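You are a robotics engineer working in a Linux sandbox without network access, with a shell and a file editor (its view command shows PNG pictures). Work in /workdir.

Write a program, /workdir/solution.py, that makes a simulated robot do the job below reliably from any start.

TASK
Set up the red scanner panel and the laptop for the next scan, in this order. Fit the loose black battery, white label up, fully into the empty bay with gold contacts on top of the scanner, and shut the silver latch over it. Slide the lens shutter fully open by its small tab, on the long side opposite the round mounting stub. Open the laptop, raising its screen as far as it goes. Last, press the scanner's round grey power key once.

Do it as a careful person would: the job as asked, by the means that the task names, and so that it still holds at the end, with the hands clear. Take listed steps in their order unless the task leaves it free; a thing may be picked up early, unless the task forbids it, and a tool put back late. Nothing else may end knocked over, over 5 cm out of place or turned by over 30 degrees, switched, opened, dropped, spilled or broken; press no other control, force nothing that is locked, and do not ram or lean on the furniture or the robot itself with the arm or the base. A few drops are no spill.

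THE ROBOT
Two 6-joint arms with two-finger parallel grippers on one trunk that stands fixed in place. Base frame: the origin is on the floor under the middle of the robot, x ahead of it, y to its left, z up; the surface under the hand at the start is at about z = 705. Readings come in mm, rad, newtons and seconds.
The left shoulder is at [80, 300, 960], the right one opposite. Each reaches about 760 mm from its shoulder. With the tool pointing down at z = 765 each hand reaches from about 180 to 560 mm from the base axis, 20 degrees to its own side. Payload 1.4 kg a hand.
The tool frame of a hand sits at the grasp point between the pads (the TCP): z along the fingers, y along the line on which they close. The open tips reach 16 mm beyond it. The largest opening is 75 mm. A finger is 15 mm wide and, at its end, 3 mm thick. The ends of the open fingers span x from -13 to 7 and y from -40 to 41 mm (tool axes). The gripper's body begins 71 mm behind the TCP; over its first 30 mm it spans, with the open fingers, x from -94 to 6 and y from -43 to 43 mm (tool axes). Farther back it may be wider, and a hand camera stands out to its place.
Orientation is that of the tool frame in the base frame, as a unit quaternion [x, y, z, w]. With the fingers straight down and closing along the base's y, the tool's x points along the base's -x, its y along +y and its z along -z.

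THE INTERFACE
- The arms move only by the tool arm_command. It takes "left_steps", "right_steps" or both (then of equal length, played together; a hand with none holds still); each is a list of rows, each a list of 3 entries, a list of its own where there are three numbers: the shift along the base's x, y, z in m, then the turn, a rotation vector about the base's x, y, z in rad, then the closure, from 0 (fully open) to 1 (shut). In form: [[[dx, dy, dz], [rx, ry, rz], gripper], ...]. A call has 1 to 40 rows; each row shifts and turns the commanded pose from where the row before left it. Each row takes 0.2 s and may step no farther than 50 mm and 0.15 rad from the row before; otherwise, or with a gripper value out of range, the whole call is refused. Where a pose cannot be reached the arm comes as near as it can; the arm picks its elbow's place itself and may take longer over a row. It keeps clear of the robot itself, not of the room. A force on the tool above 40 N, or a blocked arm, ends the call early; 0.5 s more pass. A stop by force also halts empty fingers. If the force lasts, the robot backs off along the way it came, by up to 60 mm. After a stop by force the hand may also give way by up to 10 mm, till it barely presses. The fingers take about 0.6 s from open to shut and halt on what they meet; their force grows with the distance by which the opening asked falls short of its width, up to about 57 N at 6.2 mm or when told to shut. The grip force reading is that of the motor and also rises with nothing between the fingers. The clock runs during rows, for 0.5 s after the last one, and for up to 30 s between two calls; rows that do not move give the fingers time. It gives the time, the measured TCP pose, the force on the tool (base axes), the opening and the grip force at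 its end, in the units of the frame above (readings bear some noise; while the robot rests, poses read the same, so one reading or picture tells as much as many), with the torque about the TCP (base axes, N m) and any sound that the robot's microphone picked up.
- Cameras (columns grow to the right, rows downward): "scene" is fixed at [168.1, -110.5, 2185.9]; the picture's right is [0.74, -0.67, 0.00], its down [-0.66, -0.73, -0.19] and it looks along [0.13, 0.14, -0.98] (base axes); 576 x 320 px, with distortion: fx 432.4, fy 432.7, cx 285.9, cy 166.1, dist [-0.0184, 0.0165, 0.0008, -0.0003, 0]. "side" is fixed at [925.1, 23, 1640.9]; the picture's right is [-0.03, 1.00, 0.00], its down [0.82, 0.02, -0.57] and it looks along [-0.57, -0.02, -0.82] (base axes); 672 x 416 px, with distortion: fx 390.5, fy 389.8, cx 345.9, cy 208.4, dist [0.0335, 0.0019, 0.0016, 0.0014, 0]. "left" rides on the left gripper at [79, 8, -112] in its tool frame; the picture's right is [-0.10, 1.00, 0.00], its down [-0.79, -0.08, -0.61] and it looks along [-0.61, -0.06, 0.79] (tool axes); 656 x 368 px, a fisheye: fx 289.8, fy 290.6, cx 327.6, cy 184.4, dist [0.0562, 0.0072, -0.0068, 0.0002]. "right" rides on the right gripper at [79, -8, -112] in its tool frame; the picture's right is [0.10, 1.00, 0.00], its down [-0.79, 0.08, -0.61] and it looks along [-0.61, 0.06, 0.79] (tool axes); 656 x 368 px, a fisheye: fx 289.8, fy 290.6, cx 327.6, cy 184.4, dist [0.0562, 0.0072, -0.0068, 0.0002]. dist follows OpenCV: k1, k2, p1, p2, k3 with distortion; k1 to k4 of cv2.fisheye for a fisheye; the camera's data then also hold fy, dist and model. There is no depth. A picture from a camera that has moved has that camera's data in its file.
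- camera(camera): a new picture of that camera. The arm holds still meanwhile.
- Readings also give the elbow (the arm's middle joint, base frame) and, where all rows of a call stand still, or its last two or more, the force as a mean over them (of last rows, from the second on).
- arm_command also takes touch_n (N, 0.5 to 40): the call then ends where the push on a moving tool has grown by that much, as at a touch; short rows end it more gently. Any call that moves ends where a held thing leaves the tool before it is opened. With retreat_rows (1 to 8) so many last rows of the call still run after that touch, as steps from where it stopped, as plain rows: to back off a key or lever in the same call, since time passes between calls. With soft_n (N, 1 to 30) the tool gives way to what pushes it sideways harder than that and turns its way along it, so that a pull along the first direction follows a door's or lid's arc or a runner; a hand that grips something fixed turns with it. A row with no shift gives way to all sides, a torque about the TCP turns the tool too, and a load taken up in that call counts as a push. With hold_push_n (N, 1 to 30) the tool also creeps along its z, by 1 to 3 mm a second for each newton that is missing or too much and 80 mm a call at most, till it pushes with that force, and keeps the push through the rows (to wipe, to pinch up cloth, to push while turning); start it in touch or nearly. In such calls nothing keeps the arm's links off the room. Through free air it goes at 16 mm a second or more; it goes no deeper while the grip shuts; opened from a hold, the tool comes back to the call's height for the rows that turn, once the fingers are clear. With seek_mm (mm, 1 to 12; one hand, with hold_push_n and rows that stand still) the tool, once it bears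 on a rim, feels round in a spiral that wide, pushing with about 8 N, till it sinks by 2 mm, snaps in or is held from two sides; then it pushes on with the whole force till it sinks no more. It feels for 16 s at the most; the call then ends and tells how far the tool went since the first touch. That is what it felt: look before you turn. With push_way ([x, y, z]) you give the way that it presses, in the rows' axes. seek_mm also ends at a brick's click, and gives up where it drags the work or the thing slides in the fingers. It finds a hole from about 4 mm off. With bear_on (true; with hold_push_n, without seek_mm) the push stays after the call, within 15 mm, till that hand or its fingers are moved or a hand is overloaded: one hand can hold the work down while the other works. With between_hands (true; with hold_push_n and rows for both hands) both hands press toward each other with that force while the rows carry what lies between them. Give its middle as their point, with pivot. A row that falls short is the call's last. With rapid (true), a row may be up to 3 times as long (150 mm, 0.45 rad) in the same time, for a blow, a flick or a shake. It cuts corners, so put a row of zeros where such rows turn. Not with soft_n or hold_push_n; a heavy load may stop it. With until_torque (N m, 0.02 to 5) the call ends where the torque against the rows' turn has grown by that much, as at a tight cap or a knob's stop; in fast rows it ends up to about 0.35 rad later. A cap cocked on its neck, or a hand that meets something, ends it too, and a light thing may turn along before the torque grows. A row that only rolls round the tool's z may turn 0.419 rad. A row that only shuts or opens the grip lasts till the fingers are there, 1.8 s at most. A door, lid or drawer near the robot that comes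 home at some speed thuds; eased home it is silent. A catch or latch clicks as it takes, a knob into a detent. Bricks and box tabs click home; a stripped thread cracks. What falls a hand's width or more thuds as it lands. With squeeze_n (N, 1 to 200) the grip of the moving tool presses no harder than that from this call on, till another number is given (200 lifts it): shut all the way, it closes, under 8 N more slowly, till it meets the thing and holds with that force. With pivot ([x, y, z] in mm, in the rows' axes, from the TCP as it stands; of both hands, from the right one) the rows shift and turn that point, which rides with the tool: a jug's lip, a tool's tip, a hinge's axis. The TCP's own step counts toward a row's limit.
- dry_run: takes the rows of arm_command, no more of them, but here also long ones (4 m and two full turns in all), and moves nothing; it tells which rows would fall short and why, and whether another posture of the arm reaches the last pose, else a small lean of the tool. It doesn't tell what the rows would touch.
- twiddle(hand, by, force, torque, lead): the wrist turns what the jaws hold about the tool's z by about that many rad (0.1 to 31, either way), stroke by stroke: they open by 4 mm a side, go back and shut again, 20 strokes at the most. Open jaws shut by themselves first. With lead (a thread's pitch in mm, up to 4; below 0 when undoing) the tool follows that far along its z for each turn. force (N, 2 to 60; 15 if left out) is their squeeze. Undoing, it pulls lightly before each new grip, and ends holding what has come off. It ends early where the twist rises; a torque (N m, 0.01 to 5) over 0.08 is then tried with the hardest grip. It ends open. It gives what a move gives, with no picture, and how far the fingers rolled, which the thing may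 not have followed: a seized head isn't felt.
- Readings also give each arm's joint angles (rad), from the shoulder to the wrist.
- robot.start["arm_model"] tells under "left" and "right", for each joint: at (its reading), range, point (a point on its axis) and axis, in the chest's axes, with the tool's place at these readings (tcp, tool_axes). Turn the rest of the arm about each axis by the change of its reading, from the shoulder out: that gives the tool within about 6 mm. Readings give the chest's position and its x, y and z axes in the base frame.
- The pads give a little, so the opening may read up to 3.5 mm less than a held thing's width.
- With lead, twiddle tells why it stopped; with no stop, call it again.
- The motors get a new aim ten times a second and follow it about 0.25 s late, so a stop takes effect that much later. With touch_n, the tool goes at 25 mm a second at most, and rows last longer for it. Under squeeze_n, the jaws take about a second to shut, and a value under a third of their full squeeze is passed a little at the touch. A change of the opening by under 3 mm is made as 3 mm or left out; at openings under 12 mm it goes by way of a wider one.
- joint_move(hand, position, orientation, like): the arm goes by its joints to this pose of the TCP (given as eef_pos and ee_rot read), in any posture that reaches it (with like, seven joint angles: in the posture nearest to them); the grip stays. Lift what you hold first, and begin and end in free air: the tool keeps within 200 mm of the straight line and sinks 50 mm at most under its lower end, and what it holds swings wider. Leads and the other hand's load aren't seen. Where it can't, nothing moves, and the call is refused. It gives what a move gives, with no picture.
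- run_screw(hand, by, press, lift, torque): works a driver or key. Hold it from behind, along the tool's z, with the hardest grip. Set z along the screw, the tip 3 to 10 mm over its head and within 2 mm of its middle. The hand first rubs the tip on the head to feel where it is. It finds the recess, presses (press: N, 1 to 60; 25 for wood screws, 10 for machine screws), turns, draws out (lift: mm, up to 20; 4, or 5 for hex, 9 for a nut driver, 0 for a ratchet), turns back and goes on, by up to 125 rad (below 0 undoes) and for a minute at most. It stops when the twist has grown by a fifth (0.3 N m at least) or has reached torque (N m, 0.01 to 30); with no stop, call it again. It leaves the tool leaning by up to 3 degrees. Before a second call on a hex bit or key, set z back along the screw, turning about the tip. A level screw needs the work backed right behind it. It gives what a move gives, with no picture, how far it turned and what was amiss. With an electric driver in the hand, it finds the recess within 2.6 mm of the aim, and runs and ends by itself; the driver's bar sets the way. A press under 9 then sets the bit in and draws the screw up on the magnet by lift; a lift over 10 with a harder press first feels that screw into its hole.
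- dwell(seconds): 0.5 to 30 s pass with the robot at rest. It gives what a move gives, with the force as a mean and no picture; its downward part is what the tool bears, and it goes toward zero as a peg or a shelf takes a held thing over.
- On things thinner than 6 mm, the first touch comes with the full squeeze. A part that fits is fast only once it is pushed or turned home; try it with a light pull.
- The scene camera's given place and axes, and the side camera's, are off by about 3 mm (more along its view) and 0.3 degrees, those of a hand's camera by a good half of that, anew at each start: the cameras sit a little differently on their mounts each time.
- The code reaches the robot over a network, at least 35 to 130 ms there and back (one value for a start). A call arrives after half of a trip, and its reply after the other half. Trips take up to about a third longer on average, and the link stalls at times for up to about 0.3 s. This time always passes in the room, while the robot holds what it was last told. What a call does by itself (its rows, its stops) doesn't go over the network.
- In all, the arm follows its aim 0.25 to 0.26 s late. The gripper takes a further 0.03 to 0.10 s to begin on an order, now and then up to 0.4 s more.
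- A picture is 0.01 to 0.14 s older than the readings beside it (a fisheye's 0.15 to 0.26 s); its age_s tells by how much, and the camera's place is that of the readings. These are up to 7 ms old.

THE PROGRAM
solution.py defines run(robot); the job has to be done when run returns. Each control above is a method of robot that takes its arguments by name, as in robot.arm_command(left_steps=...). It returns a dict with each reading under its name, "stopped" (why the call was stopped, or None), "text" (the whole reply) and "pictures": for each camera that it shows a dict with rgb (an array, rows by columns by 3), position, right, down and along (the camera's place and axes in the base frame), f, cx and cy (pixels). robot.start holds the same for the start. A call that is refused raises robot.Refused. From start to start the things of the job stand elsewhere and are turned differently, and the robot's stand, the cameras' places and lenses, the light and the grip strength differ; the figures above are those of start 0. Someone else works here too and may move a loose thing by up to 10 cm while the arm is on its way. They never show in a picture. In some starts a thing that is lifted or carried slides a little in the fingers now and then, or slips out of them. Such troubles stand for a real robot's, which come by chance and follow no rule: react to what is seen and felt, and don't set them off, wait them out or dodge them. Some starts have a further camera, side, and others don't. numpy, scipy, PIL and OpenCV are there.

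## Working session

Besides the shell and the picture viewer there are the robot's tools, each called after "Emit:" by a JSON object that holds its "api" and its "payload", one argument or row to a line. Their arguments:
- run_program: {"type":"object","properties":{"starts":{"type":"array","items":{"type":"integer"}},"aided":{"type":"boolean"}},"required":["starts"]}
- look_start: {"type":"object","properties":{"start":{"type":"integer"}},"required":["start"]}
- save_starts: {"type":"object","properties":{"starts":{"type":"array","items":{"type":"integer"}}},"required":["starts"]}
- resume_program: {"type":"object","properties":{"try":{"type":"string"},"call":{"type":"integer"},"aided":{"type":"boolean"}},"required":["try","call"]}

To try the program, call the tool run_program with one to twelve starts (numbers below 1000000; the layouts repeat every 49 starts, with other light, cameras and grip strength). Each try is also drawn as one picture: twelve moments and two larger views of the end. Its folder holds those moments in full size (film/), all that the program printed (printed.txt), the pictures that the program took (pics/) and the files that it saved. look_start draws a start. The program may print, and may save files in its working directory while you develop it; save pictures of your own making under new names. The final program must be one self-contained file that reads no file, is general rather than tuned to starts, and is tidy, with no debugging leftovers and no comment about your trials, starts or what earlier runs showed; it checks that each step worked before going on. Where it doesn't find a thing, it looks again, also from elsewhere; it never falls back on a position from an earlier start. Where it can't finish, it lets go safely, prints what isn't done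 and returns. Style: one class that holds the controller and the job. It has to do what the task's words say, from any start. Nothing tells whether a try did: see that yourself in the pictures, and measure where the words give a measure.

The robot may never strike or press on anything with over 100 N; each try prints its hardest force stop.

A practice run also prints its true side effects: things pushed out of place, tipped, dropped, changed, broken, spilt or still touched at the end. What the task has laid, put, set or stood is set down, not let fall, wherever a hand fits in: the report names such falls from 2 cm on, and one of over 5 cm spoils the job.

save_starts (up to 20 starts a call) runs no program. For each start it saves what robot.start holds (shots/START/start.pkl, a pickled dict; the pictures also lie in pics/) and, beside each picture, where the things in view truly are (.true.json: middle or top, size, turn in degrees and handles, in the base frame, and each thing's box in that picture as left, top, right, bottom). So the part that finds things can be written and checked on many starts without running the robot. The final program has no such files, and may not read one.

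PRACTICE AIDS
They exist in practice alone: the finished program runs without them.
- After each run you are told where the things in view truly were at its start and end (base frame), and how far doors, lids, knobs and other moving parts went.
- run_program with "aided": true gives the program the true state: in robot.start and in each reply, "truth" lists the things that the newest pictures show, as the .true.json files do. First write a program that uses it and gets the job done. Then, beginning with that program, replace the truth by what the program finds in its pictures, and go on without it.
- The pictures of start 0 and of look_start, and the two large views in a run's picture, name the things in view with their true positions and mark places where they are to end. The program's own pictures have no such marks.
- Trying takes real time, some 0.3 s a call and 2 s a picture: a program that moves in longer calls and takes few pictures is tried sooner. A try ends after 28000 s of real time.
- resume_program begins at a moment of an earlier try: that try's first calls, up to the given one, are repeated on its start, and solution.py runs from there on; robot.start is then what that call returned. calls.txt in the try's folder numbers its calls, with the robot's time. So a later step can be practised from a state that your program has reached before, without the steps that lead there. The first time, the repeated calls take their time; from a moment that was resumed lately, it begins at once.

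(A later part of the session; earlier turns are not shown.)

```bash
cd /workdir && wc -l src/*.py && cat src/90_job.py && cat src/10_geometry.py
```

```text
   342 src/10_geometry.py
   192 src/20_vision.py
   306 src/30_filter.py
   248 src/40_motion.py
   109 src/50_find.py
   287 src/60_battery.py
   134 src/70_controls.py
    94 src/75_laptop.py
   164 src/80_drag.py
    50 src/90_job.py
  1926 total

    # ---------------------------------------------------------------------------- job

    def recover(self):
        """Lets go of all, the battery on the table or the scanner, takes the hands away and looks again."""
        for hand in filter(self.is_out, SIDE):
            self.relax(hand)
            if self.holder == hand:
                self.put_aside(hand)
            elif self.closure[hand] == 1 and self.width(hand) > 3:
                self.grip(hand, min(self.width(hand) + 20, OPEN))
            self.park(hand)
        for name in filter(self.anchor.__contains__, ('scanner', 'laptop')):
            self.see_fixed(name)

    def attempt(self, step):
        """Does a step, and begins it anew after a mishap; True once it is seen to be done."""
        for _ in range(3):
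            try:
                return step()
            except (RuntimeError, self.robot.Refused) as mishap:
                print('Mishap:', mishap)
            try:
                self.recover()
            except (RuntimeError, self.robot.Refused) as mishap:
                print('Mishap:', mishap)
        return False

    def do_job(self):
        steps = {'find the scanner and the laptop': self.survey,
                 'fit the battery': self.fit_battery,
                 'shut the latch': self.shut_latch,
                 'open the shutter': self.open_shutter,
                 'open the laptop': self.open_laptop,
                 'press the power key': self.press_power_key}
        for name, step in steps.items():
            if not self.attempt(step):
                break
            self.done.append(name)
            self.note('DONE ' + name, None)
        left = list(steps)[len(self.done):]
        left += [f'slide the {name} back to its place' for name in list(self.home)
                 if not self.attempt(lambda: self.put_back(name))]
        for hand in SIDE:
            self.attempt(lambda: self.park(hand))
        print('Not done: ' + ', '.join(left) if left else 'All is done.')


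def run(robot):
    ScanSetup(robot).do_job()
"""Sets up the scanner panel and the laptop: battery, latch, shutter, lid, power key.

Lengths are in mm, angles in rad, poses are 4 x 4 frames in the robot's base frame. One
Kalman filter holds the places of the things and the errors of the arms and cameras; each
picture corrects it by a fit of the things' edges. Moves are chosen from many candidates
by reach and clearance, and each step is checked in a picture before the next begins.
"""
from contextlib import contextmanager

import cv2
import numpy as np
from scipy.interpolate import interp1d
from scipy.sparse.csgraph import dijkstra
from scipy.spatial.transform import Rotation

DEG = np.pi / 180
TABLE = 705.0
SIDE = {'left': 1, 'right': -1}
OTHER = {'left': 'right', 'right': 'left'}


# ------------------------------------------------------------------------------ frames

def shift(x=0.0, y=0.0, z=0.0):
    """Frames moved by x, y and z, which may be arrays."""
    frames = np.zeros(np.broadcast(x, y, z).shape + (4, 4)) + np.eye(4)
    frames[..., 0, 3], frames[..., 1, 3], frames[..., 2, 3] = x, y, z
    return frames


def at(points):
    """Frames moved to the points."""
    return shift(*np.moveaxis(np.asarray(points, float), -1, 0))


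def turn(axis, angle):
    """Frames turned about the axis 'x', 'y' or 'z'."""
    a, b = {'x': (1, 2), 'y': (2, 0), 'z': (0, 1)}[axis]
    frames = np.zeros(np.shape(angle) + (4, 4)) + np.eye(4)
    frames[..., a, a] = frames[..., b, b] = np.cos(angle)
    frames[..., b, a] = np.sin(angle)
    frames[..., a, b] = -np.sin(angle)
    return frames


def twist(six):
    """Frames from a shift and three angles."""
    six = np.asarray(six, float)
    return at(six[..., :3]) @ turn('z', six[..., 5]) @ turn('y', six[..., 4]) @ turn('x', six[..., 3])


def inverse(frames):
    return np.linalg.inv(frames)


def carry(frames, points):
    """Points of a frame, seen from outside it."""
    points = np.asarray(points, float)
    if points.ndim == 1:
        return frames[..., :3, :3] @ points + frames[..., :3, 3]
    return points @ np.swapaxes(frames[..., :3, :3], -1, -2) + frames[..., None, :3, 3]


def rotation_between(start, end):
    """The rotation vector, in base axes, that turns one frame into another."""
    return Rotation.from_matrix(end[:3, :3] @ start[:3, :3].T).as_rotvec()


def heading(frame):
    return np.arctan2(frame[..., 1, 0], frame[..., 0, 0])


def wrap(angle):
    return (angle + np.pi) % (2 * np.pi) - np.pi


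def norm(vectors):
    return np.linalg.norm(vectors, axis=-1)


def unit(vectors):
    return vectors / (norm(vectors)[..., None] + 1e-12)


def box_distance(points, low, high):
    beyond = np.maximum(np.maximum(low - points, points - high), 0)
    return np.sqrt(np.einsum('...i,...i', beyond, beyond))


def box_rim(low, high):
    """Points round the upper rim of a box."""
    share = np.linspace(0, 1, int(max(np.subtract(high, low)) / 25) + 3)
    x, y = np.concatenate([grid(share, (0, 1)), grid((0, 1), share)], 1)
    return low + np.column_stack([x, y, np.full(len(x), 0.95)]) * np.subtract(high, low)


def grid(*axes):
    """All combinations of the axes' values, one flat array for each axis."""
    return [a.ravel() for a in np.meshgrid(*axes, indexing='ij')]


# --------------------------------------------------------------------------------- arm

LOWER = np.array([-2.583, -1.536, 0.035, -1.536, 0.035, -2.059])
UPPER = np.array([3.019, 2.059, 3.054, 1.536, 3.107, 2.059])
UPPER_ARM, FOREARM, WRIST, ELBOW_BEND = 264.0, 252.2, 73.8, 0.2403
PARK = np.array([-0.75, -0.55, 2.0, 0.92, np.pi / 2, 0.0])
SLACK = np.array([0.2, 0.7, 0.28, 0.3, 0.3, 0.27]) * DEG    # how far friction holds a joint behind its aim
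STIFFNESS = np.array([80, 80, 80, 10, 10, 10]) * 1000.0       # N mm per rad
MOST_GIVE = 110.0    # how far the aim may run ahead of a tool that pushes
JOINT_LEVER = np.array([450, 450, 350, 200, 200, 100])
TOOL = shift(44.0, 0.0, 166.3)
DOWN = turn('y', np.pi)
TIP = shift(0.0, 0.0, 16.0)
OPEN = 75.0
CAMERA = shift(79, 0, -112) @ turn('y', -0.657) @ turn('z', np.pi / 2)
# A finger's outline: height along the tool, its back edge and its thickness.
FINGER = np.array([[16, -5, 3], [6, -13, 3.5], [-12, -28, 6.5], [-31, -47, 13.5],
                   [-46, -67, 21], [-55, -93, 23], [-72, -93, 24]])


def arm_frames(hand, q):
    """The frames of shoulder, elbow, wrist, hand and tool at the joint angles q."""
    s, q = SIDE[hand], np.moveaxis(np.asarray(q, float), -1, 0)
    shoulder = shift(60, 300 * s, 960) @ turn('z', -s * q[0]) @ shift(20) @ turn('y', q[1])
    elbow = shoulder @ shift(z=UPPER_ARM) @ turn('y', q[2] - ELBOW_BEND)
    wrist = elbow @ shift(z=FOREARM) @ turn('y', q[3] + ELBOW_BEND)
    palm = wrist @ shift(z=WRIST) @ turn('x', -s * (q[4] - np.pi / 2)) @ turn('z', -s * q[5])
    return shoulder, elbow, wrist, palm, palm @ TOOL


def forward(hand, q):
    return arm_frames(hand, q)[-1]


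def backward(hand, poses):
    """The joint angles for tool poses; NaN where the arm is too short."""
    s = SIDE[hand]
    palm = shift(-60, -300 * s, -960) @ poses @ inverse(TOOL)
    swing = np.arctan2(palm[..., 1, 3], palm[..., 0, 3])
    palm = turn('z', -swing) @ palm
    pitch = np.arctan2(palm[..., 0, 2], palm[..., 2, 2]) % (2 * np.pi)
    yaw = np.arcsin(np.clip(-palm[..., 1, 2], -1, 1))
    rest = turn('x', -yaw) @ turn('y', -pitch) @ palm
    roll = np.arctan2(rest[..., 1, 0], rest[..., 0, 0])
    out = palm[..., 0, 3] - 20 - WRIST * np.sin(pitch)
    up = palm[..., 2, 3] - WRIST * np.cos(pitch)
    cosine = (out ** 2 + up ** 2 - UPPER_ARM ** 2 - FOREARM ** 2) / (2 * UPPER_ARM * FOREARM)
    bend = np.arccos(np.where(np.abs(cosine) < 1.05, np.clip(cosine, -1, 1), np.nan))
    lift = np.arctan2(out, up) - np.arctan2(FOREARM * np.sin(bend), UPPER_ARM + FOREARM * np.cos(bend))
    return np.stack([-s * swing, lift, bend + ELBOW_BEND, pitch - lift - bend - ELBOW_BEND,
                     np.pi / 2 - s * yaw, -s * roll], -1)


def tip_slopes(hand, q):
    """How far the fingertips move for each joint's turn, in mm per rad."""
    tips = carry(forward(hand, q[..., None, :] + 1e-4 * np.eye(7, 6)), TIP[:3, 3])
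    return (tips[..., :6, :] - tips[..., 6:, :]) / 1e-4


def softness(hand, q, ways):
    """How far the fingertips give under a force in the ways, in mm per N."""
    return (tip_slopes(hand, q) @ ways[..., None])[..., 0] ** 2 @ (1 / STIFFNESS)


def spaced(hand, corners, pace):
    """Joint angles along the corners, so far apart that the tool steps by pace mm at most."""
    corners = np.vstack([corners[0], np.clip(corners[1:], LOWER + 0.01, UPPER - 0.01)])
    corners[:, 2] = np.maximum(corners[:, 2], ELBOW_BEND + 0.06)
    fine = np.vstack([np.linspace(a, b, 12, endpoint=False) for a, b in zip(corners, corners[1:])] + [corners[-1]])
    poses = forward(hand, fine)
    angles = Rotation.from_matrix(poses[1:, :3, :3] @ poses[:-1, :3, :3].transpose(0, 2, 1)).magnitude()
    effort = np.maximum(norm(np.diff(poses[:, :3, 3], axis=0)) / pace, angles / min(0.12, pace / 150))
    effort = np.concatenate([[0], np.cumsum(effort + 1e-9)])
    return interp1d(effort, fine, axis=0)(np.linspace(0, effort[-1], int(np.ceil(effort[-1])) + 1))


def finger_balls(width):
    """Balls (x, y, z, radius) in the tool frame that fill both fingers, those of the tips first."""
    balls = []
    for z in (14.5, 9, 2, -6, -14, -24, -36, -50, -62):
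        back, thick = (np.interp(-z, -FINGER[:, 0], FINGER[:, k]) for k in (1, 2))
        r = thick / 2
        for x in np.linspace(6.5 - r, back + r, 3 if z > 0 else 5):
            balls += [[x, side * (width / 2 + r), z, r] for side in (1, -1)]
    return np.array(balls)


TIP_BALLS = finger_balls(0)[:18]
# The gripper's body, its motor and, last, the camera on its stalk.
HAND_BALLS = np.array([[x, y, -86, 15] for x in (-79, -56, -32, -9) for y in (-28, 0, 28)]
                      + [[-44, 0, -122, 36], [-44, 0, -166, 38], [20, 0, -132, 12], [50, 0, -128, 12],
                         [86, 0, -120, 22]], float)


# Balls (x, y, z, radius) in the upper arm, the cranked forearm and the wrist, whose motor stands out.
LINK_BALLS = [np.array(balls, float) for balls in (
    [[0, 0, 90, 38], [0, 0, 150, 38], [0, 0, 210, 42], [0, 0, 264, 50]],
    [[-60, 0, 20, 38], [-44, 0, 80, 36], [-30, 0, 135, 36], [-15, 0, 195, 36], [0, 0, 252, 40]],
    [[0, 0, 37, 34], [-52, 0, 68, 37], [-78, 0, 68, 38]])]
LINK_RADII = np.vstack(LINK_BALLS)[:, 3]


def link_centres(frames):
    return np.concatenate([carry(frame, balls[:, :3]) for frame, balls in zip(frames, LINK_BALLS)], -2)


def leaning(leans, spin_step=15):
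    """Tool orientations that lean from straight down by the given degrees."""
    rows = [(lean, way, spin) for lean in leans for way in range(0, 360, 20 if lean else 360)
            for spin in range(0, 360, spin_step)]
    lean, way, spin = np.array(rows).T * DEG
    return turn('z', way) @ turn('y', -lean) @ turn('z', spin) @ DOWN


def angle_between(a, b):
    return np.arccos(np.clip((unit(a) * unit(b)).sum(-1), -1, 1))


def tip_lead(turns, ways):
    """How far the shut fingers reach beyond the middle of their tips, by orientation and way."""
    return (carry(turns, TIP_BALLS[:, :3] - TIP[:3, 3]) @ np.transpose(ways) + TIP_BALLS[:, 3:]).max(-2)


def touching(points, ways, turns):
    """Poses of the shut hand, by orientation and point, whose tips bear on each point in its way."""
    return at(points - tip_lead(turns, ways)[..., None] * ways) @ turns[:, None] @ inverse(TIP)


def pinching(frame, pitches, depth):
    """Tool poses that close along the frame's y from above, with the tips depth below its origin."""
    flip, pitch = grid((0, np.pi), np.array(pitches) * DEG)
    height = 16 * np.cos(pitch) + np.where(pitch > 0, 6.5, -5) * np.sin(pitch) - depth
    return frame @ shift(z=height) @ turn('z', flip) @ turn('y', -pitch) @ DOWN


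# ------------------------------------------------------------------------------ things

# Each part is a box (part, frame that it rides on, low corner, high corner).
PARTS = [
    ('table', 'room', (-2000, -2000, 0), (2000, 2000, TABLE)),
    ('trunk', 'room', (-78, -430, 800), (163, 430, 862)),
    ('trunk', 'room', (-70, -30, 862), (-10, 30, 1400)),
    ('trunk', 'room', (20, 260, 862), (110, 340, 990)),
    ('trunk', 'room', (20, -340, 862), (110, -260, 990)),
    ('scanner', 'scanner', (-22, -160, 0), (123, 160, 71)),
    ('strip', 'scanner', (-68, -157, 0), (-22, 157, 69)),
    ('rim', 'scanner', (-68, 58, 60), (-22, 150, 75.5)),
    ('stub', 'scanner', (-121, -28, 7), (-68, 28, 63)),
    ('post', 'scanner', (-49, 48, 69), (-40, 57, 106)),
    ('bar', 'latch', (-6, -5.5, 99.5), (54, 5.5, 103.5)),
    ('fin', 'latch', (24, -3, 103), (54, 3, 117)),
    ('tab', 'shutter', (123, 7, 22), (140, 15, 52)),
    ('battery', 'battery', (-19, -42, 0), (19, 42, 30)),
    ('base', 'laptop', (-204, -284, 0), (204, 6, 35)),
    ('plug', 'laptop', (-275, -220, 0), (-204, -185, 35)),
    ('lid', 'lid', (-204, -270, -3.5), (204, -7, 8.5)),
]
BAY = shift(-44.6, 104.3, 69.0)
LATCH_PIVOT = shift(-44.6, 52.6)
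POWER_KEY = np.array([-39.6, -122.0, 71.0])
DISPLAY = np.column_stack(grid(np.linspace(-54, -32, 6), np.linspace(-42, 32, 12), [71]))
LABEL = np.column_stack(grid(np.linspace(-11.5, 11.5, 24), np.linspace(-32, 32, 65), [30]))
LATCH_SHUT = 90 * DEG
SHUTTER_TRAVEL = 34.0
HINGE = shift(z=40.0)
RED_TOP = 71.0
LID_STOP = 130 * DEG
LOOKOUTS = np.array([[x, y, TABLE + 30] for x in (300, 540) for y in (0, 280, -280)])
RIDERS = {'scanner': ('scanner', 'latch', 'shutter'), 'laptop': ('laptop', 'lid'), 'battery': ('battery',)}
MIDDLE = {'scanner': shift(0, 0), 'laptop': shift(-30, -138)}
# The middle of a thing's friction on the table, how widely that friction is spread, and its force.
FOOTING = {'scanner': (shift(25, 0), 122, 15), 'laptop': (shift(0, -130), 180, 21)}


def battery_grasps():
    """Tool poses in the battery's frame, with the fingertips clear of the bay's rim, and how awkward each is."""
    poses = np.concatenate([pinching(shift(0, along, 30) @ turn('z', np.pi / 2), range(-30, 41, 10), 18)
                            for along in (-20, -10, 0, 10, 20)])
    pitch = np.arcsin(-poses[:, 2, 0])
    return poses, 8 * np.abs(pitch + 10 * DEG) + 25 * np.maximum(pitch - 25 * DEG, 0) + 0.25 * np.abs(poses[:, 1, 3])


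GRASPS, GRASP_COST = battery_grasps()
ROLLS = {'back': [np.pi], 'flank': [np.pi / 2, -np.pi / 2]}    # what brings the label up, by the face that is up
TABLE_STOPS = (0, 0.15, 0.3, 0.45)    # shares of the way to the laptop at which a tipped battery may be set down
GAPE = 52.0    # the opening round the battery


def is_up(battery):
    """Whether a pose of the battery is on top of the scanner rather than on the table."""
    return battery[..., 2, 3] > TABLE + 55


def hover_height(battery):
    """How far above its grasp the fingers are clear of the battery and of a scanner beside it."""
    return 50 if is_up(battery) else 75


def rolled(places, angle):
    """The battery's poses after a turn about its long axis."""
    return places @ shift(z=15) @ turn('y', angle) @ shift(z=-15)


def dipped(side, inward, height, tilted):
    """The battery's pose over the bay, by the lower corner on one side that goes in first."""
    corner = np.array([19 * side, -31, 0])
    tilt = turn('x', 4 * DEG * tilted) @ turn('y', 7 * DEG * side * tilted)
    return BAY @ at(corner + [-side * inward, inward, height]) @ tilt @ at(-corner)


def lid_moment(angle):
    """What it takes to raise the lid against its friction and its weight, in N mm."""
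    return np.maximum(1400 + 1250 * np.cos(angle), 900)


def lid_ways(angles):
    """The ways to push the lid: square to it, but flatter while it is low, as the arms are soft upward."""
    return turn('x', -np.maximum(angles, 0.7 * angles + 27 * DEG))[:, :3, 2]


def slid(name, point, direction, steps):
    """A thing's poses, seen from the first, as the point is slid 10 mm at a time, and the force that this takes."""
    centre, radius, friction = FOOTING[name]
    way = turn('z', direction)[:3, 0]
    lever = np.cross(point - centre[:3, 3], way)[2] / radius
    advance = 10 / (1 + lever ** 2)
    half = turn('z', advance * lever / radius / 2)
    step = centre @ half @ at(advance * way) @ half @ inverse(centre)
    return np.array([np.linalg.matrix_power(step, k) for k in range(steps + 1)]), friction / np.hypot(1, lever)


def overhang(start, ends):
    """How much farther out to the side the scanner comes, where the table may end."""
    corners = np.column_stack(grid((-68, 123), (-160, 160), [0]))
    return np.maximum(np.abs(carry(ends, corners)[..., 1]).max(-1) - np.abs(carry(start, corners)[:, 1]).max(), 0)


def displacement(name, start, ends):
    """How far a thing is out of place, as a share of 50 mm or of 30 degrees."""
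    change = inverse(start @ MIDDLE[name]) @ ends @ MIDDLE[name]
    return ((norm(change[..., :2, 3]) / 50) ** 4 + (heading(change) / (30 * DEG)) ** 4) ** 0.25
```

```bash
cd /workdir && cat src/20_vision.py src/30_filter.py
```

```text
# ------------------------------------------------------------------------ how they look

RED, GREEN, LIGHT, DARK, GOLD, PALE = range(6)
UP, EAST, NORTH = np.eye(3)[[2, 0, 1]]
EDGE = np.dtype([('point', float, 3), ('along', float, 3), ('out', float, 3), ('face', float, 3),
                 ('colour', int), ('from', int), ('frame', 'U8')])


def line(frame, start, end, out, colour, count, face=UP, seen_from=0):
    """Points on an edge of a coloured face; seen_from limits them to a view from outside (1) or inside (-1)."""
    start, end = np.array(start, float), np.array(end, float)
    return [(start + (k + 0.5) / count * (end - start), unit(end - start), out, face, colour, seen_from, frame)
            for k in range(count)]


def ring(frame, centre, radius, colour, count):
    """Points on the rim of a coloured disc."""
    outs = turn('z', np.arange(count) * 2 * np.pi / count)[:, :3, 0]
    return [(centre + radius * out, np.cross(UP, out), out, UP, colour, 0, frame) for out in outs]


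def patch(frame, xs, ys, z, colour, counts, face=UP):
    """Points on the rim of a coloured rectangle."""
    points = []
    for k, sign in enumerate((-1, 1)):
        inset = 0.06 * (xs[1] - xs[0]), 0.06 * (ys[1] - ys[0])
        points += line(frame, (xs[0] + inset[0], ys[k], z), (xs[1] - inset[0], ys[k], z),
                       sign * NORTH, colour, counts[0], face)
        points += line(frame, (xs[k], ys[0] + inset[1], z), (xs[k], ys[1] - inset[1], z),
                       sign * EAST, colour, counts[1], face)
    return points


def outline(frame, low, high, colour, spacing):
    """Points on all edges of a box, each to be seen only where it bounds the box's silhouette."""
    points, corners, axes = [], np.array([low, high], float), np.eye(3)
    for face, out, a, b in zip(*grid(range(3), range(3), (0, 1), (0, 1))):
        if face != out:
            along = 3 - face - out
            ends = corners.copy()
            ends[:, face], ends[:, out] = corners[a, face], corners[b, out]
            ends[:, along] += 0.05 * (high[along] - low[along]) * np.array([1, -1])
            points += line(frame, *ends, (2 * b - 1) * axes[out], colour,
                           int((high[along] - low[along]) / spacing), (2 * a - 1) * axes[face], -1)
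    return points


def scanner_edges():
    points = line('scanner', (-22.1, -150, 69.8), (-22.1, 45, 69.8), -EAST, RED, 20)
    points += line('scanner', (-21.8, 66, 75.8), (-21.8, 147, 75.8), -EAST, RED, 12, seen_from=1)
    points += line('scanner', (-21.8, 66, 70.0), (-21.8, 147, 70.0), -EAST, RED, 12, seen_from=-1)
    points += line('scanner', (117.5, -150, 71.2), (117.5, 150, 71.2), EAST, RED, 28, seen_from=-1)
    points += line('scanner', (-68, -150, 69), (-68, -35, 69), -EAST, DARK, 8, seen_from=-1)
    points += line('scanner', (-68, 66, 75.5), (-68, 147, 75.5), -EAST, DARK, 8, seen_from=-1)
    for side in (-1, 1):
        points += line('scanner', (-12, 160 * side, 71.2), (110, 160 * side, 71.2), side * NORTH, RED, 14,
                       seen_from=-1)
        for x in (-11.4, 108.5):
            points += ring('scanner', np.array([x, 147.7 * side, 71.5]), 2.3, PALE, 4)
    points += ring('scanner', POWER_KEY, 8.9, LIGHT, 10) + ring('scanner', POWER_KEY + 40 * NORTH, 8.9, GREEN, 10)
    for k in range(-2, 3):
        x = -45.6 + 5.2 * k
        for side in (-1, 1):
            y = 137.5 + 5.2 * side
            points += line('scanner', (x - 1, y, 70.3), (x + 1, y, 70.3), side * NORTH, GOLD, 1)
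    for side in (-1, 1):
        x = -45.6 + 11.8 * side
        points += line('scanner', (x, 133, 70.3), (x, 142, 70.3), side * EAST, GOLD, 3)
    return points


EDGES = {name: np.array(points, EDGE) for name, points in {
    'scanner': scanner_edges(),
    'label': patch('battery', (-12.3, 12.3), (-33, 33), 30, LIGHT, (6, 12)),
    'back': outline('battery', (-18.5, -41, 2), (18.5, 41, 29.5), DARK, 6),
    'flank': outline('battery', (-14.5, -41, 2), (14.5, 41, 37.5), DARK, 6),
    'laptop': [edge for edge in outline('laptop', (-204, -284, 2), (204, 6, 34), DARK, 14) if edge[0][1] < -30],
    'screen': patch('lid', (-192, 192), (-250, -33), -3.5, LIGHT, (20, 12), -UP),
    'latch': patch('latch', (-6, 54), (-5.5, 5.5), 103, LIGHT, (24, 0)),
    'shutter': patch('shutter', (124, 140), (7.5, 14.5), 52, LIGHT, (10, 0)),
}.items()}


def spots(xs, ys, z, value, frame=np.eye(4)):
    """Marks (x, y, z, value) that tell where a thing has much (1) or little (0) of a colour."""
    points = carry(frame, np.column_stack(grid(xs, ys, [z])))
    return np.column_stack([points, np.full(len(points), value)])


def laptop_marks(angle):
    lid, across = HINGE @ turn('x', -angle * (angle < 60 * DEG)), np.linspace(-188, 188, 8)
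    marks = np.vstack([spots(across, np.linspace(-255, -20, 6), 8, 0, lid), spots(across, [-268], 35, 0),
                       spots([-226, 226], np.linspace(-255, -20, 6), 8, 1, lid),
                       spots(across, [28], 35, 1), spots(across, [-318, -345], 20, 1),
                       spots([-226, 226], [-275, -300], 35, 1)])
    marks[:, 2] = np.round(marks[:, 2] / 25) * 25
    return {LIGHT: marks}


SCANNER_MARKS = {
    RED: np.vstack([spots([-12, 28, 68, 107], np.linspace(-150, 150, 8), 70, 1),
                    spots([-34, 132], np.linspace(-150, 150, 8), 70, 0),
                    spots([-12, 28, 68, 107], [-178, 178], 70, 0)]),
    LIGHT: np.vstack([spots([-32, -58], [-145, -105, -65, 75, 95, 115], 70, 0),
                      spots([-100, 160], [-145, -105, -65, 75, 110, 145], 70, 1)])}
LABEL_MARKS = {
    LIGHT: np.vstack([spots([-8, 0, 8], np.linspace(-28, 28, 7), 30, 1),
                      spots([-16.5, 16.5], np.linspace(-30, 30, 7), 30, 0),
                      spots([-14, -7, 0, 7, 14], [-38.5, 38.5], 30, 0)])}
BLOCK_MARKS = {
    LIGHT: np.vstack([spots([-10, 0, 10], np.linspace(-36, 36, 7), 30, 0),
                      spots([-31, 31], np.linspace(-36, 36, 7), 15, 1), spots([-10, 0, 10], [-54, 54], 15, 1)])}


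def project(view, points):
    """The pixels of points given in the camera's frame."""
    x, y, z = np.moveaxis(points, -1, 0)
    k = view['dist']
    if view['model'] == 'fisheye':
        radius = np.hypot(x, y) + 1e-9
        angle = np.arctan2(radius, z)
        square = np.minimum(angle ** 2, 2.5)
        scale = angle * (1 + square * (k[0] + square * (k[1] + square * (k[2] + square * k[3])))) / radius
        u, v = x * scale, y * scale
    else:
        a, b = x / np.maximum(z, 1), y / np.maximum(z, 1)
        square = np.minimum(a * a + b * b, 2)
        scale = 1 + square * (k[0] + square * (k[1] + square * k[4]))
        u = a * scale + 2 * k[2] * a * b + k[3] * (square + 2 * a * a)
        v = b * scale + k[2] * (square + 2 * b * b) + 2 * k[3] * a * b
    return np.stack([view['f'] * u + view['cx'], view['fy'] * v + view['cy']], -1)


def sample(image, pixels):
    """An image's values at the pixels, 0 outside it."""
    flat = np.clip(pixels.reshape(-1, 2), -1e4, 1e4).astype(np.float32)
    padded = np.vstack([flat, np.zeros((1024 - len(flat) % 1024, 2), np.float32)]).reshape(-1, 1024, 2)
    return cv2.remap(image, padded, None, cv2.INTER_LINEAR).ravel()[:len(flat)].reshape(pixels.shape[:-1])


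def colour_planes(rgb):
    """The planes RED to PALE of a picture, freed of its exposure and colour cast."""
    image = cv2.GaussianBlur(rgb.astype(np.float32), (0, 0), 0.7)
    light = image.mean(2)
    bright = image[light >= np.percentile(light, 60)]
    cast = np.median(bright / bright.mean(1, keepdims=True), 0)
    red, green, blue = np.moveaxis(image / np.clip(cast, 0.8, 1.2) / np.percentile(light, 90), -1, 0)
    light = (red + green + blue) / 3
    return [np.float32(plane) for plane in (red - green, green - red, light, -light, red - blue, green - red)]


def find_edges(view, colours, pixels, normals, reach):
    """How far along its normal the best fall of each colour lies, and its contrast (0 if there is none)."""
    steps = np.arange(-np.ceil(reach.max()) - 1.5, np.ceil(reach.max()) + 1.6, 0.5)
    middle = pixels[:, None] + normals[:, None] * steps[:, None]
    lanes = middle[:, :, None] + (normals[:, ::-1] * [1, -1])[:, None, None] * np.array([-1, 0, 1])[:, None]
    profile = np.zeros(middle.shape[:2], np.float32)
    for colour in set(colours):
        profile[colours == colour] = sample(view['planes'][colour], lanes[colours == colour]).mean(2)
    light, free = sample(view['planes'][LIGHT], middle), sample(view['free'], middle) > 0.5
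    fall, steps = profile[:, :-4] - profile[:, 4:], steps[2:-2]
    contrast = fall / (light[:, :-4] + light[:, 4:] + 0.2)
    peak = (fall[:, 1:-1] >= fall[:, :-2]) & (fall[:, 1:-1] > fall[:, 2:]) & free[:, 3:-3]
    nearness = 1 - 0.6 * (steps[1:-1] / reach[:, None]) ** 2
    worth = peak * np.sqrt(np.maximum(fall * contrast, 0))[:, 1:-1] * (fall[:, 1:-1] > 0) * nearness * (nearness > 0.39)
    rows, best = np.arange(len(pixels)), worth.argmax(1) + 1
    before, top, after = (fall[rows, best + k] for k in (-1, 0, 1))
    offset = steps[best] + 0.25 * (before - after) / np.minimum(before - 2 * top + after, -1e-6)
    found = worth.max(1) > 0
    return offset * found, contrast[rows, best] * found


def box_crossed(origin, points, low, high):
    """Whether the straight way from origin to each point goes right through the box."""
    way = points - origin
    way = np.where(np.abs(way) < 1e-9, 1e-9, way)
    a, b = (np.add(low, 1.5) - origin) / way, (np.subtract(high, 1.5) - origin) / way
    enter, leave = np.minimum(a, b).max(-1), np.maximum(a, b).min(-1)
    return (enter < leave) & (enter > 0) & (leave < 1)


# What the filter holds, and how uncertain each value is at first.
UNKNOWNS = {'scanner': [0] * 6, 'laptop': [0] * 6, 'battery': [0] * 6, 'latch': [0], 'shutter': [0], 'lid': [0],
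            'scene mount': [3, 3, 5] + [0.005] * 3, 'side mount': [3, 3, 5] + [0.005] * 3}
NUDGED = [1.5, 1.5, 1, 0.012, 0.012, 0.01]    # how far a push may have shifted or tipped the scanner
PLAY = np.array([0.003, 0.003, 0.004, 0.008, 0.008, 0.008])
for _hand in SIDE:
    UNKNOWNS.update({_hand: [0.035] * 6, _hand + ' play': list(PLAY), _hand + ' mount': [1.5] * 3 + [0.003] * 3})
_ENDS = np.cumsum([len(spread) for spread in UNKNOWNS.values()])
SLOT = {name: slice(end - len(UNKNOWNS[name]), end) for name, end in zip(UNKNOWNS, _ENDS)}


class ScanSetup:
    """The controller of both arms and the job that it does."""

    def __init__(self, robot):
        self.robot = robot
        self.heard = ''
        self.take_readings(robot.start)
        self.fixed_cameras = [name for name in ('scene', 'side') if name in robot.start['pictures']]
        self.state = np.zeros(_ENDS[-1])
        self.spread = np.diag(np.concatenate(list(UNKNOWNS.values())) ** 2)
        self.state[SLOT['lid']] = 30 * DEG
        self.anchor = {}
        self.home = {}
        self.done, self.useless = [], []
        self.grasp_cost = GRASP_COST.copy()
        self.holder, self.taken_from = 'room', None
        self.face, self.key_touched = None, False
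        self.calibrated = set()
        self.lens = {}
        self.aim = {hand: self.read_joints(hand) for hand in SIDE}
        self.trail = {hand: np.zeros(6) for hand in SIDE}
        self.closure = {hand: 0.0 for hand in SIDE}
        self.last_seen = dict(self.aim)
        self.random = np.random.default_rng(0)

    # ------------------------------------------------------------------ what is known

    def read_joints(self, hand):
        return self.read[hand]

    def take_readings(self, readings):
        """Keeps a reply, and the joint angles that agree best with both its angles and its tool poses."""
        self.readings, self.read = readings, {}
        for hand in SIDE:
            q = np.delete(np.array(readings[hand + '_joint angles'], float), 2)
            slopes, error = tip_slopes(hand, q), readings[hand + '_eef_pos'] - forward(hand, q)[:3, 3]
            self.read[hand] = q + slopes @ np.linalg.solve(slopes.T @ slopes + 300 ** 2 * np.eye(3), error)
        self.heard += str(readings.get('heard') or '')

    def arm_error(self, hand, state=None):
        state = self.state if state is None else state
        return state[..., SLOT[hand]] + state[..., SLOT[hand + ' play']]

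    def joints(self, hand):
        """The joint angles as they truly are."""
        return self.read_joints(hand) + self.arm_error(hand)

    def tool(self, hand):
        return forward(hand, self.joints(hand))

    def width(self, hand):
        return self.readings[hand + '_width']

    def value(self, name):
        return self.state[SLOT[name]][0]

    def frames(self, state=None):
        """The frames of the hands and of all things found so far."""
        state = self.state if state is None else state
        frames = {hand: forward(hand, self.read_joints(hand) + self.arm_error(hand, state)) for hand in SIDE}
        frames['room'] = np.eye(4)
        for name in ('scanner', 'laptop', 'battery'):
            if name in self.anchor:
                parent = frames[self.holder if name == 'battery' else 'room']
                frames[name] = parent @ self.anchor[name] @ twist(state[..., SLOT[name]])
        latch, shutter, lid = (state[..., SLOT[name].start] for name in ('latch', 'shutter', 'lid'))
        if 'scanner' in frames:
            frames['latch'] = frames['scanner'] @ LATCH_PIVOT @ turn('z', latch)
            frames['shutter'] = frames['scanner'] @ shift(y=shutter)
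        if 'laptop' in frames:
            frames['lid'] = frames['laptop'] @ HINGE @ turn('x', -lid)
        return frames

    def frame(self, name):
        return self.frames()[name]

    def assume(self, name, value, spread):
        """Sets a part of the state anew, with the given uncertainty."""
        slot = SLOT[name]
        self.state[slot] = value
        self.spread[slot, :] = self.spread[:, slot] = 0
        self.spread[slot, slot] = np.diag(np.atleast_1d(spread) ** 2.0)

    def place(self, name, pose, spread, holder='room'):
        """Takes a thing to be at the pose; the battery may ride on a hand or on the scanner."""
        if name == 'battery':
            self.holder = holder
        self.anchor[name] = inverse(self.frame(holder)) @ pose
        self.assume(name, 0, spread)

    @contextmanager
    def supposing(self, name, pose):
        """Takes a thing to be at the pose for the time of a plan."""
        anchor = self.anchor[name]
        self.anchor[name] = pose @ inverse(twist(self.state[SLOT[name]]))
        yield
        self.anchor[name] = anchor

    def riders(self, name):
        """The frames that move with a thing."""
        return RIDERS[name] + ('battery',) * (self.holder == name)

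    def doubt(self, name, spread):
        """Makes a part of the state less certain."""
        self.spread[SLOT[name], SLOT[name]] += np.diag(np.atleast_1d(spread) ** 2.0)

    # ------------------------------------------------------------------------- seeing

    def look(self, camera):
        """Takes a picture and prepares it: its colour planes and where the robot does not hide it."""
        view = dict(self.robot.camera(camera=camera)['pictures'][camera], name=camera)
        given = at(view['position'])
        given[:3, :3] = Rotation.from_matrix(np.array([view['right'], view['down'], view['along']]).T).as_matrix()
        if camera not in self.lens:
            self.lens[camera] = inverse(forward(camera, self.read_joints(camera))) @ given if camera in SIDE else given
        for hand in SIDE:
            slot, moved = SLOT[hand + ' play'], np.abs(self.read_joints(hand) - self.last_seen[hand]).sum()
            kept = np.exp(-moved / 0.8 - 0.02)
            self.state[slot] *= kept
            self.spread[slot, :] *= kept
            self.spread[:, slot] *= kept
            self.doubt(hand + ' play', PLAY * np.sqrt(1 - kept ** 2))
            self.last_seen[hand] = self.read_joints(hand)
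        view['planes'] = colour_planes(view['rgb'])
        view['free'] = self.free_pixels(view)
        return view

    def camera_frame(self, view, state=None, frames=None):
        state = self.state if state is None else state
        parent = (frames or self.frames(state))[view['name'] if view['name'] in SIDE else 'room']
        return parent @ self.lens[view['name']] @ twist(state[..., SLOT[view['name'] + ' mount']])

    def free_pixels(self, view):
        """1 where the picture is not covered by the robot's arms or by the lens's dark corners."""
        hidden = np.zeros(view['rgb'].shape[:2], np.uint8)
        to_camera = inverse(self.camera_frame(view))
        for hand in SIDE:
            frames = arm_frames(hand, self.joints(hand))
            if hand == view['name']:
                half = self.width(hand) / 2
                blocks = [[[x, side * (half + y), z] for z, back, thick in pair for x in (7, back) for y in (0, thick)]
                          for pair in zip(FINGER, FINGER[1:]) for side in (1, -1)]
                blocks += [np.column_stack(grid((7, -60), (y, y + 8), (-63, -110))) for y in range(-48, 48, 8)]
                for block in blocks:
                    corners = project(view, carry(to_camera @ frames[-1], block))
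                    cv2.fillConvexPoly(hidden, cv2.convexHull(np.int32(np.round(corners))), 1)
            else:
                balls = np.vstack([finger_balls(self.width(hand)), HAND_BALLS])
                balls[:, :3] = carry(frames[-1], balls[:, :3])
                balls = np.vstack([balls, np.column_stack([link_centres(frames), LINK_RADII])])
                centres = carry(to_camera, balls[:, :3])
                for pixel, centre, radius in zip(project(view, centres), centres, balls[:, 3] + 10):
                    if centre[2] > radius:
                        cv2.circle(hidden, np.int32(np.round(pixel)).tolist(),
                                   int(view['f'] * radius / norm(centre)), 1, -1)
        rows, columns = np.indices(hidden.shape)
        if view['model'] == 'fisheye':
            hidden[np.hypot(columns - view['cx'], rows - view['cy']) > 1.125 * view['f']] = 1
        hidden[[0, -1]] = hidden[:, [0, -1]] = 1
        size = 11 if view['name'] in SIDE else 5
        return np.float32(1 - cv2.dilate(hidden, np.ones((size, size), np.uint8)))

    def in_sight(self, eye, points, frames, ignore=()):
        """Whether no known thing stands between the eye and each point."""
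        clear = np.ones(np.broadcast(eye, points).shape[:-1], bool)
        for part, name, low, high in PARTS:
            if name in frames and name not in ignore:
                inside = inverse(frames[name])
                clear &= ~box_crossed(carry(inside, eye), carry(inside, points), low, high)
        return clear

    def edge_pixels(self, view, edges, state, offset=0):
        frames = self.frames(state)
        to_camera = inverse(self.camera_frame(view, state, frames))
        points, local = edges['point'] + offset, np.zeros(state.shape[:-1] + (len(edges), 3))
        for name in set(edges['frame']):
            mine = edges['frame'] == name
            local[..., mine, :] = carry(to_camera @ frames[name], points[mine])
        return project(view, local)

    def visible_edges(self, view, edges, state):
        """Those of the edges that the picture should show, their pixels, normals and pixels per mm."""
        frames = self.frames(state)
        eye = self.camera_frame(view, state, frames)[:3, 3]
        points, towards = np.zeros((2, len(edges), 3))
        for name in set(edges['frame']):
            mine = edges['frame'] == name
            points[mine] = carry(frames[name], edges['point'][mine])
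            towards[mine] = carry(inverse(frames[name]), eye) - edges['point'][mine]
        pixels = self.edge_pixels(view, edges, state)
        along = unit(self.edge_pixels(view, edges, state, 0.3 * edges['along']) - pixels)
        normals = along[:, ::-1] * [1, -1]
        bounding = edges['from'] < 0
        outside = self.edge_pixels(view, edges, state, 0.3 * (edges['out'] + edges['face'] * bounding[:, None]))
        outward = ((outside - pixels) * normals).sum(1)
        seen = (((unit(towards) * edges['face']).sum(1) > 0.06 * ~bounding) & (sample(view['free'], pixels) > 0.9)
                & ((towards * edges['out']).sum(1) * edges['from'] >= 0) & self.in_sight(eye, points, frames))
        return edges[seen], pixels[seen], (normals * np.sign(outward)[:, None])[seen], view['f'] / norm(towards[seen])

    def match(self, view, *names):
        """Fits the state to the named edges in a picture: (share of them found, their number, state, spread)."""
        model = np.concatenate([EDGES[name] for name in names])
        values, axes = np.linalg.eigh(self.spread)
        root = (axes * np.sqrt(np.maximum(values, 0)))[:, values > 1e-14]
        step, size = np.zeros(root.shape[1]), root.shape[1]
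        for widest in (40, 24, 12, 6, 3.5, 2.5, 2.5):
            state = self.state + root @ step
            edges, pixels, normals, scale = self.visible_edges(view, model, state)
            if len(edges) < 8:
                return 0.0, 0, self.state, self.spread
            moved = self.edge_pixels(view, edges, state + 1e-3 * root.T)
            slope = ((moved - pixels) * normals).sum(2).T / 1e-3
            reach = np.minimum(widest, 3 * norm(slope) + 2.5)
            offset, contrast = find_edges(view, edges['colour'], pixels, normals, reach)
            found, wanted, miss = contrast > 0.035, offset + slope @ step, offset
            for _ in range(6):
                weight = found / (0.8 + 0.6 * scale) ** 2 / (1 + (miss / np.maximum(reach / 4, 0.8)) ** 2)
                stiffness = np.eye(size) + slope.T @ (slope * weight[:, None])
                step = np.linalg.solve(stiffness, slope.T @ (weight * wanted))
                miss = wanted - slope @ step
        good = found & (np.abs(miss) < 1.2 + 0.3 * scale)
        share = good.mean() if step @ step < 60 else 0.0
        return share, int(good.sum()), self.state + root @ step, root @ np.linalg.solve(stiffness, root.T)

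    def correct(self, view, *names, share=0.6, least=14):
        """Corrects the state by the named edges if the picture shows them about where they are expected."""
        found, count, state, spread = self.match(view, *names)
        if found < share or count < least:
            return False
        self.state, self.spread = state, spread
        return True

    def scan(self, view, name, values, spread, *edges):
        """Tries the values for a moving part and keeps the one whose edges fit best; False if none fits."""
        before, fits = (self.state.copy(), self.spread.copy()), []
        for value in values:
            self.assume(name, value, spread)
            fits.append(self.match(view, *edges))
            self.state, self.spread = before[0].copy(), before[1].copy()
        share, count, state, spread = max(fits, key=lambda fit: fit[0] * fit[1])
        if share < 0.75 or count < 30:
            return False
        self.state, self.spread = state, spread
        return True

    def measure(self, view, name, values):
        """Sets a metal part, which may look light or dark, to the value at which its edges stand out most."""
        scores = []
        for value in values:
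            self.assume(name, value, values[1] - values[0])
            _, pixels, normals, _ = self.visible_edges(view, EDGES[name], self.state)
            sides = pixels + normals * np.array([-1.3, 1.3])[:, None, None]
            light, red = (sample(view['planes'][colour], sides) for colour in (LIGHT, RED))
            contrast = np.hypot(np.diff(light, axis=0), np.diff(red, axis=0)) / (light.sum(0) + 0.2)
            scores.append(np.minimum(contrast, 0.25).sum() / (len(pixels) + 5))
        self.assume(name, values[np.argmax(scores)], values[1] - values[0])
        return self.value(name)

    def may_lie(self, points):
        """Whether the battery could lie at the points: on the scanner, or beside it and in front of the laptop."""
        frames = self.frames()
        gaps = {part: box_distance(carry(inverse(frames[name]), points - 10 * UP), np.subtract(low, 20 * UP), high)
                for part, name, low, high in PARTS if name in ('scanner', 'laptop')}
        beside = (np.min(list(gaps.values()), 0) > 8) & (carry(inverse(frames['laptop']), points)[..., 1] < -150)
        beside &= points[..., 0] > 150
        return np.where(points[..., 2] > TABLE + 55, np.minimum(gaps['scanner'], gaps['strip']) == 0, beside)

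    def search(self, view, name, marks, centre, radius, step, yaws, floor, count):
        """The poses within radius of centre at which a thing's marks agree best with the picture, with their scores."""
        pad = int(max(norm(m[:, :2]).max() for m in marks.values()) / step) + 2
        size = 2 * int(radius / step) + 1
        axis = (np.arange(size + 2 * pad) - size // 2 - pad) * step
        xs, ys = np.meshgrid(centre[0] + axis, centre[1] + axis, indexing='ij')
        camera = self.camera_frame(view)
        score = np.zeros((len(yaws), size, size), np.float32)
        for colour, points in marks.items():
            layers, blur = {}, 0.35 * step * view['f'] / norm(camera[:3, 3] - [*centre, floor])
            plane = cv2.GaussianBlur(view['planes'][colour], (0, 0), blur)
            for z in set(points[:, 2]):
                world = np.stack([xs, ys, np.full_like(xs, floor + z)], -1).reshape(-1, 3)
                pixels = project(view, carry(inverse(camera), world))
                free = (sample(view['free'], pixels) > 0.9) & self.in_sight(camera[:3, 3], world, {'room': np.eye(4)})
                seen = sample(plane, pixels) * free
                layers[z] = np.float32(np.stack([free, seen, seen ** 2]).reshape((3,) + xs.shape))
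            for k, yaw in enumerate(yaws):
                sums = np.zeros((2, 3, size, size), np.float32)
                cells = np.int32(np.round(carry(turn('z', yaw), points[:, :3])[:, :2] / step)) + pad
                for (i, j), (z, much) in zip(cells, points[:, 2:]):
                    sums[int(much)] += layers[z][:, i:i + size, j:j + size]
                total = sums.sum(0)
                number = total[0] + 1e-3
                means = sums[:, 1] / (sums[:, 0] + 1e-3)
                variance = np.maximum(total[2] / number - (total[1] / number) ** 2, 0)
                agreement = (means[1] - means[0]) * np.sqrt(sums[0, 0] * sums[1, 0] / (variance + 0.04 ** 2)) / number
                score[k] += agreement * np.minimum(number / (0.7 * len(points)), 1) / len(marks)
        if name == 'battery':
            score *= self.may_lie(np.stack([xs, ys, np.full_like(xs, floor)], -1)[pad:-pad, pad:-pad])
        best = []
        for _ in range(count):
            k, i, j = np.unravel_index(score.argmax(), score.shape)
            best.append((float(score[k, i, j]), shift(xs[i + pad, 0], ys[0, j + pad], floor) @ turn('z', yaws[k])))
            near = 6
            score[np.abs(wrap(yaws - yaws[k])) < 35 * DEG, max(i - near, 0):i + near, max(j - near, 0):j + near] = -1
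        return best
```

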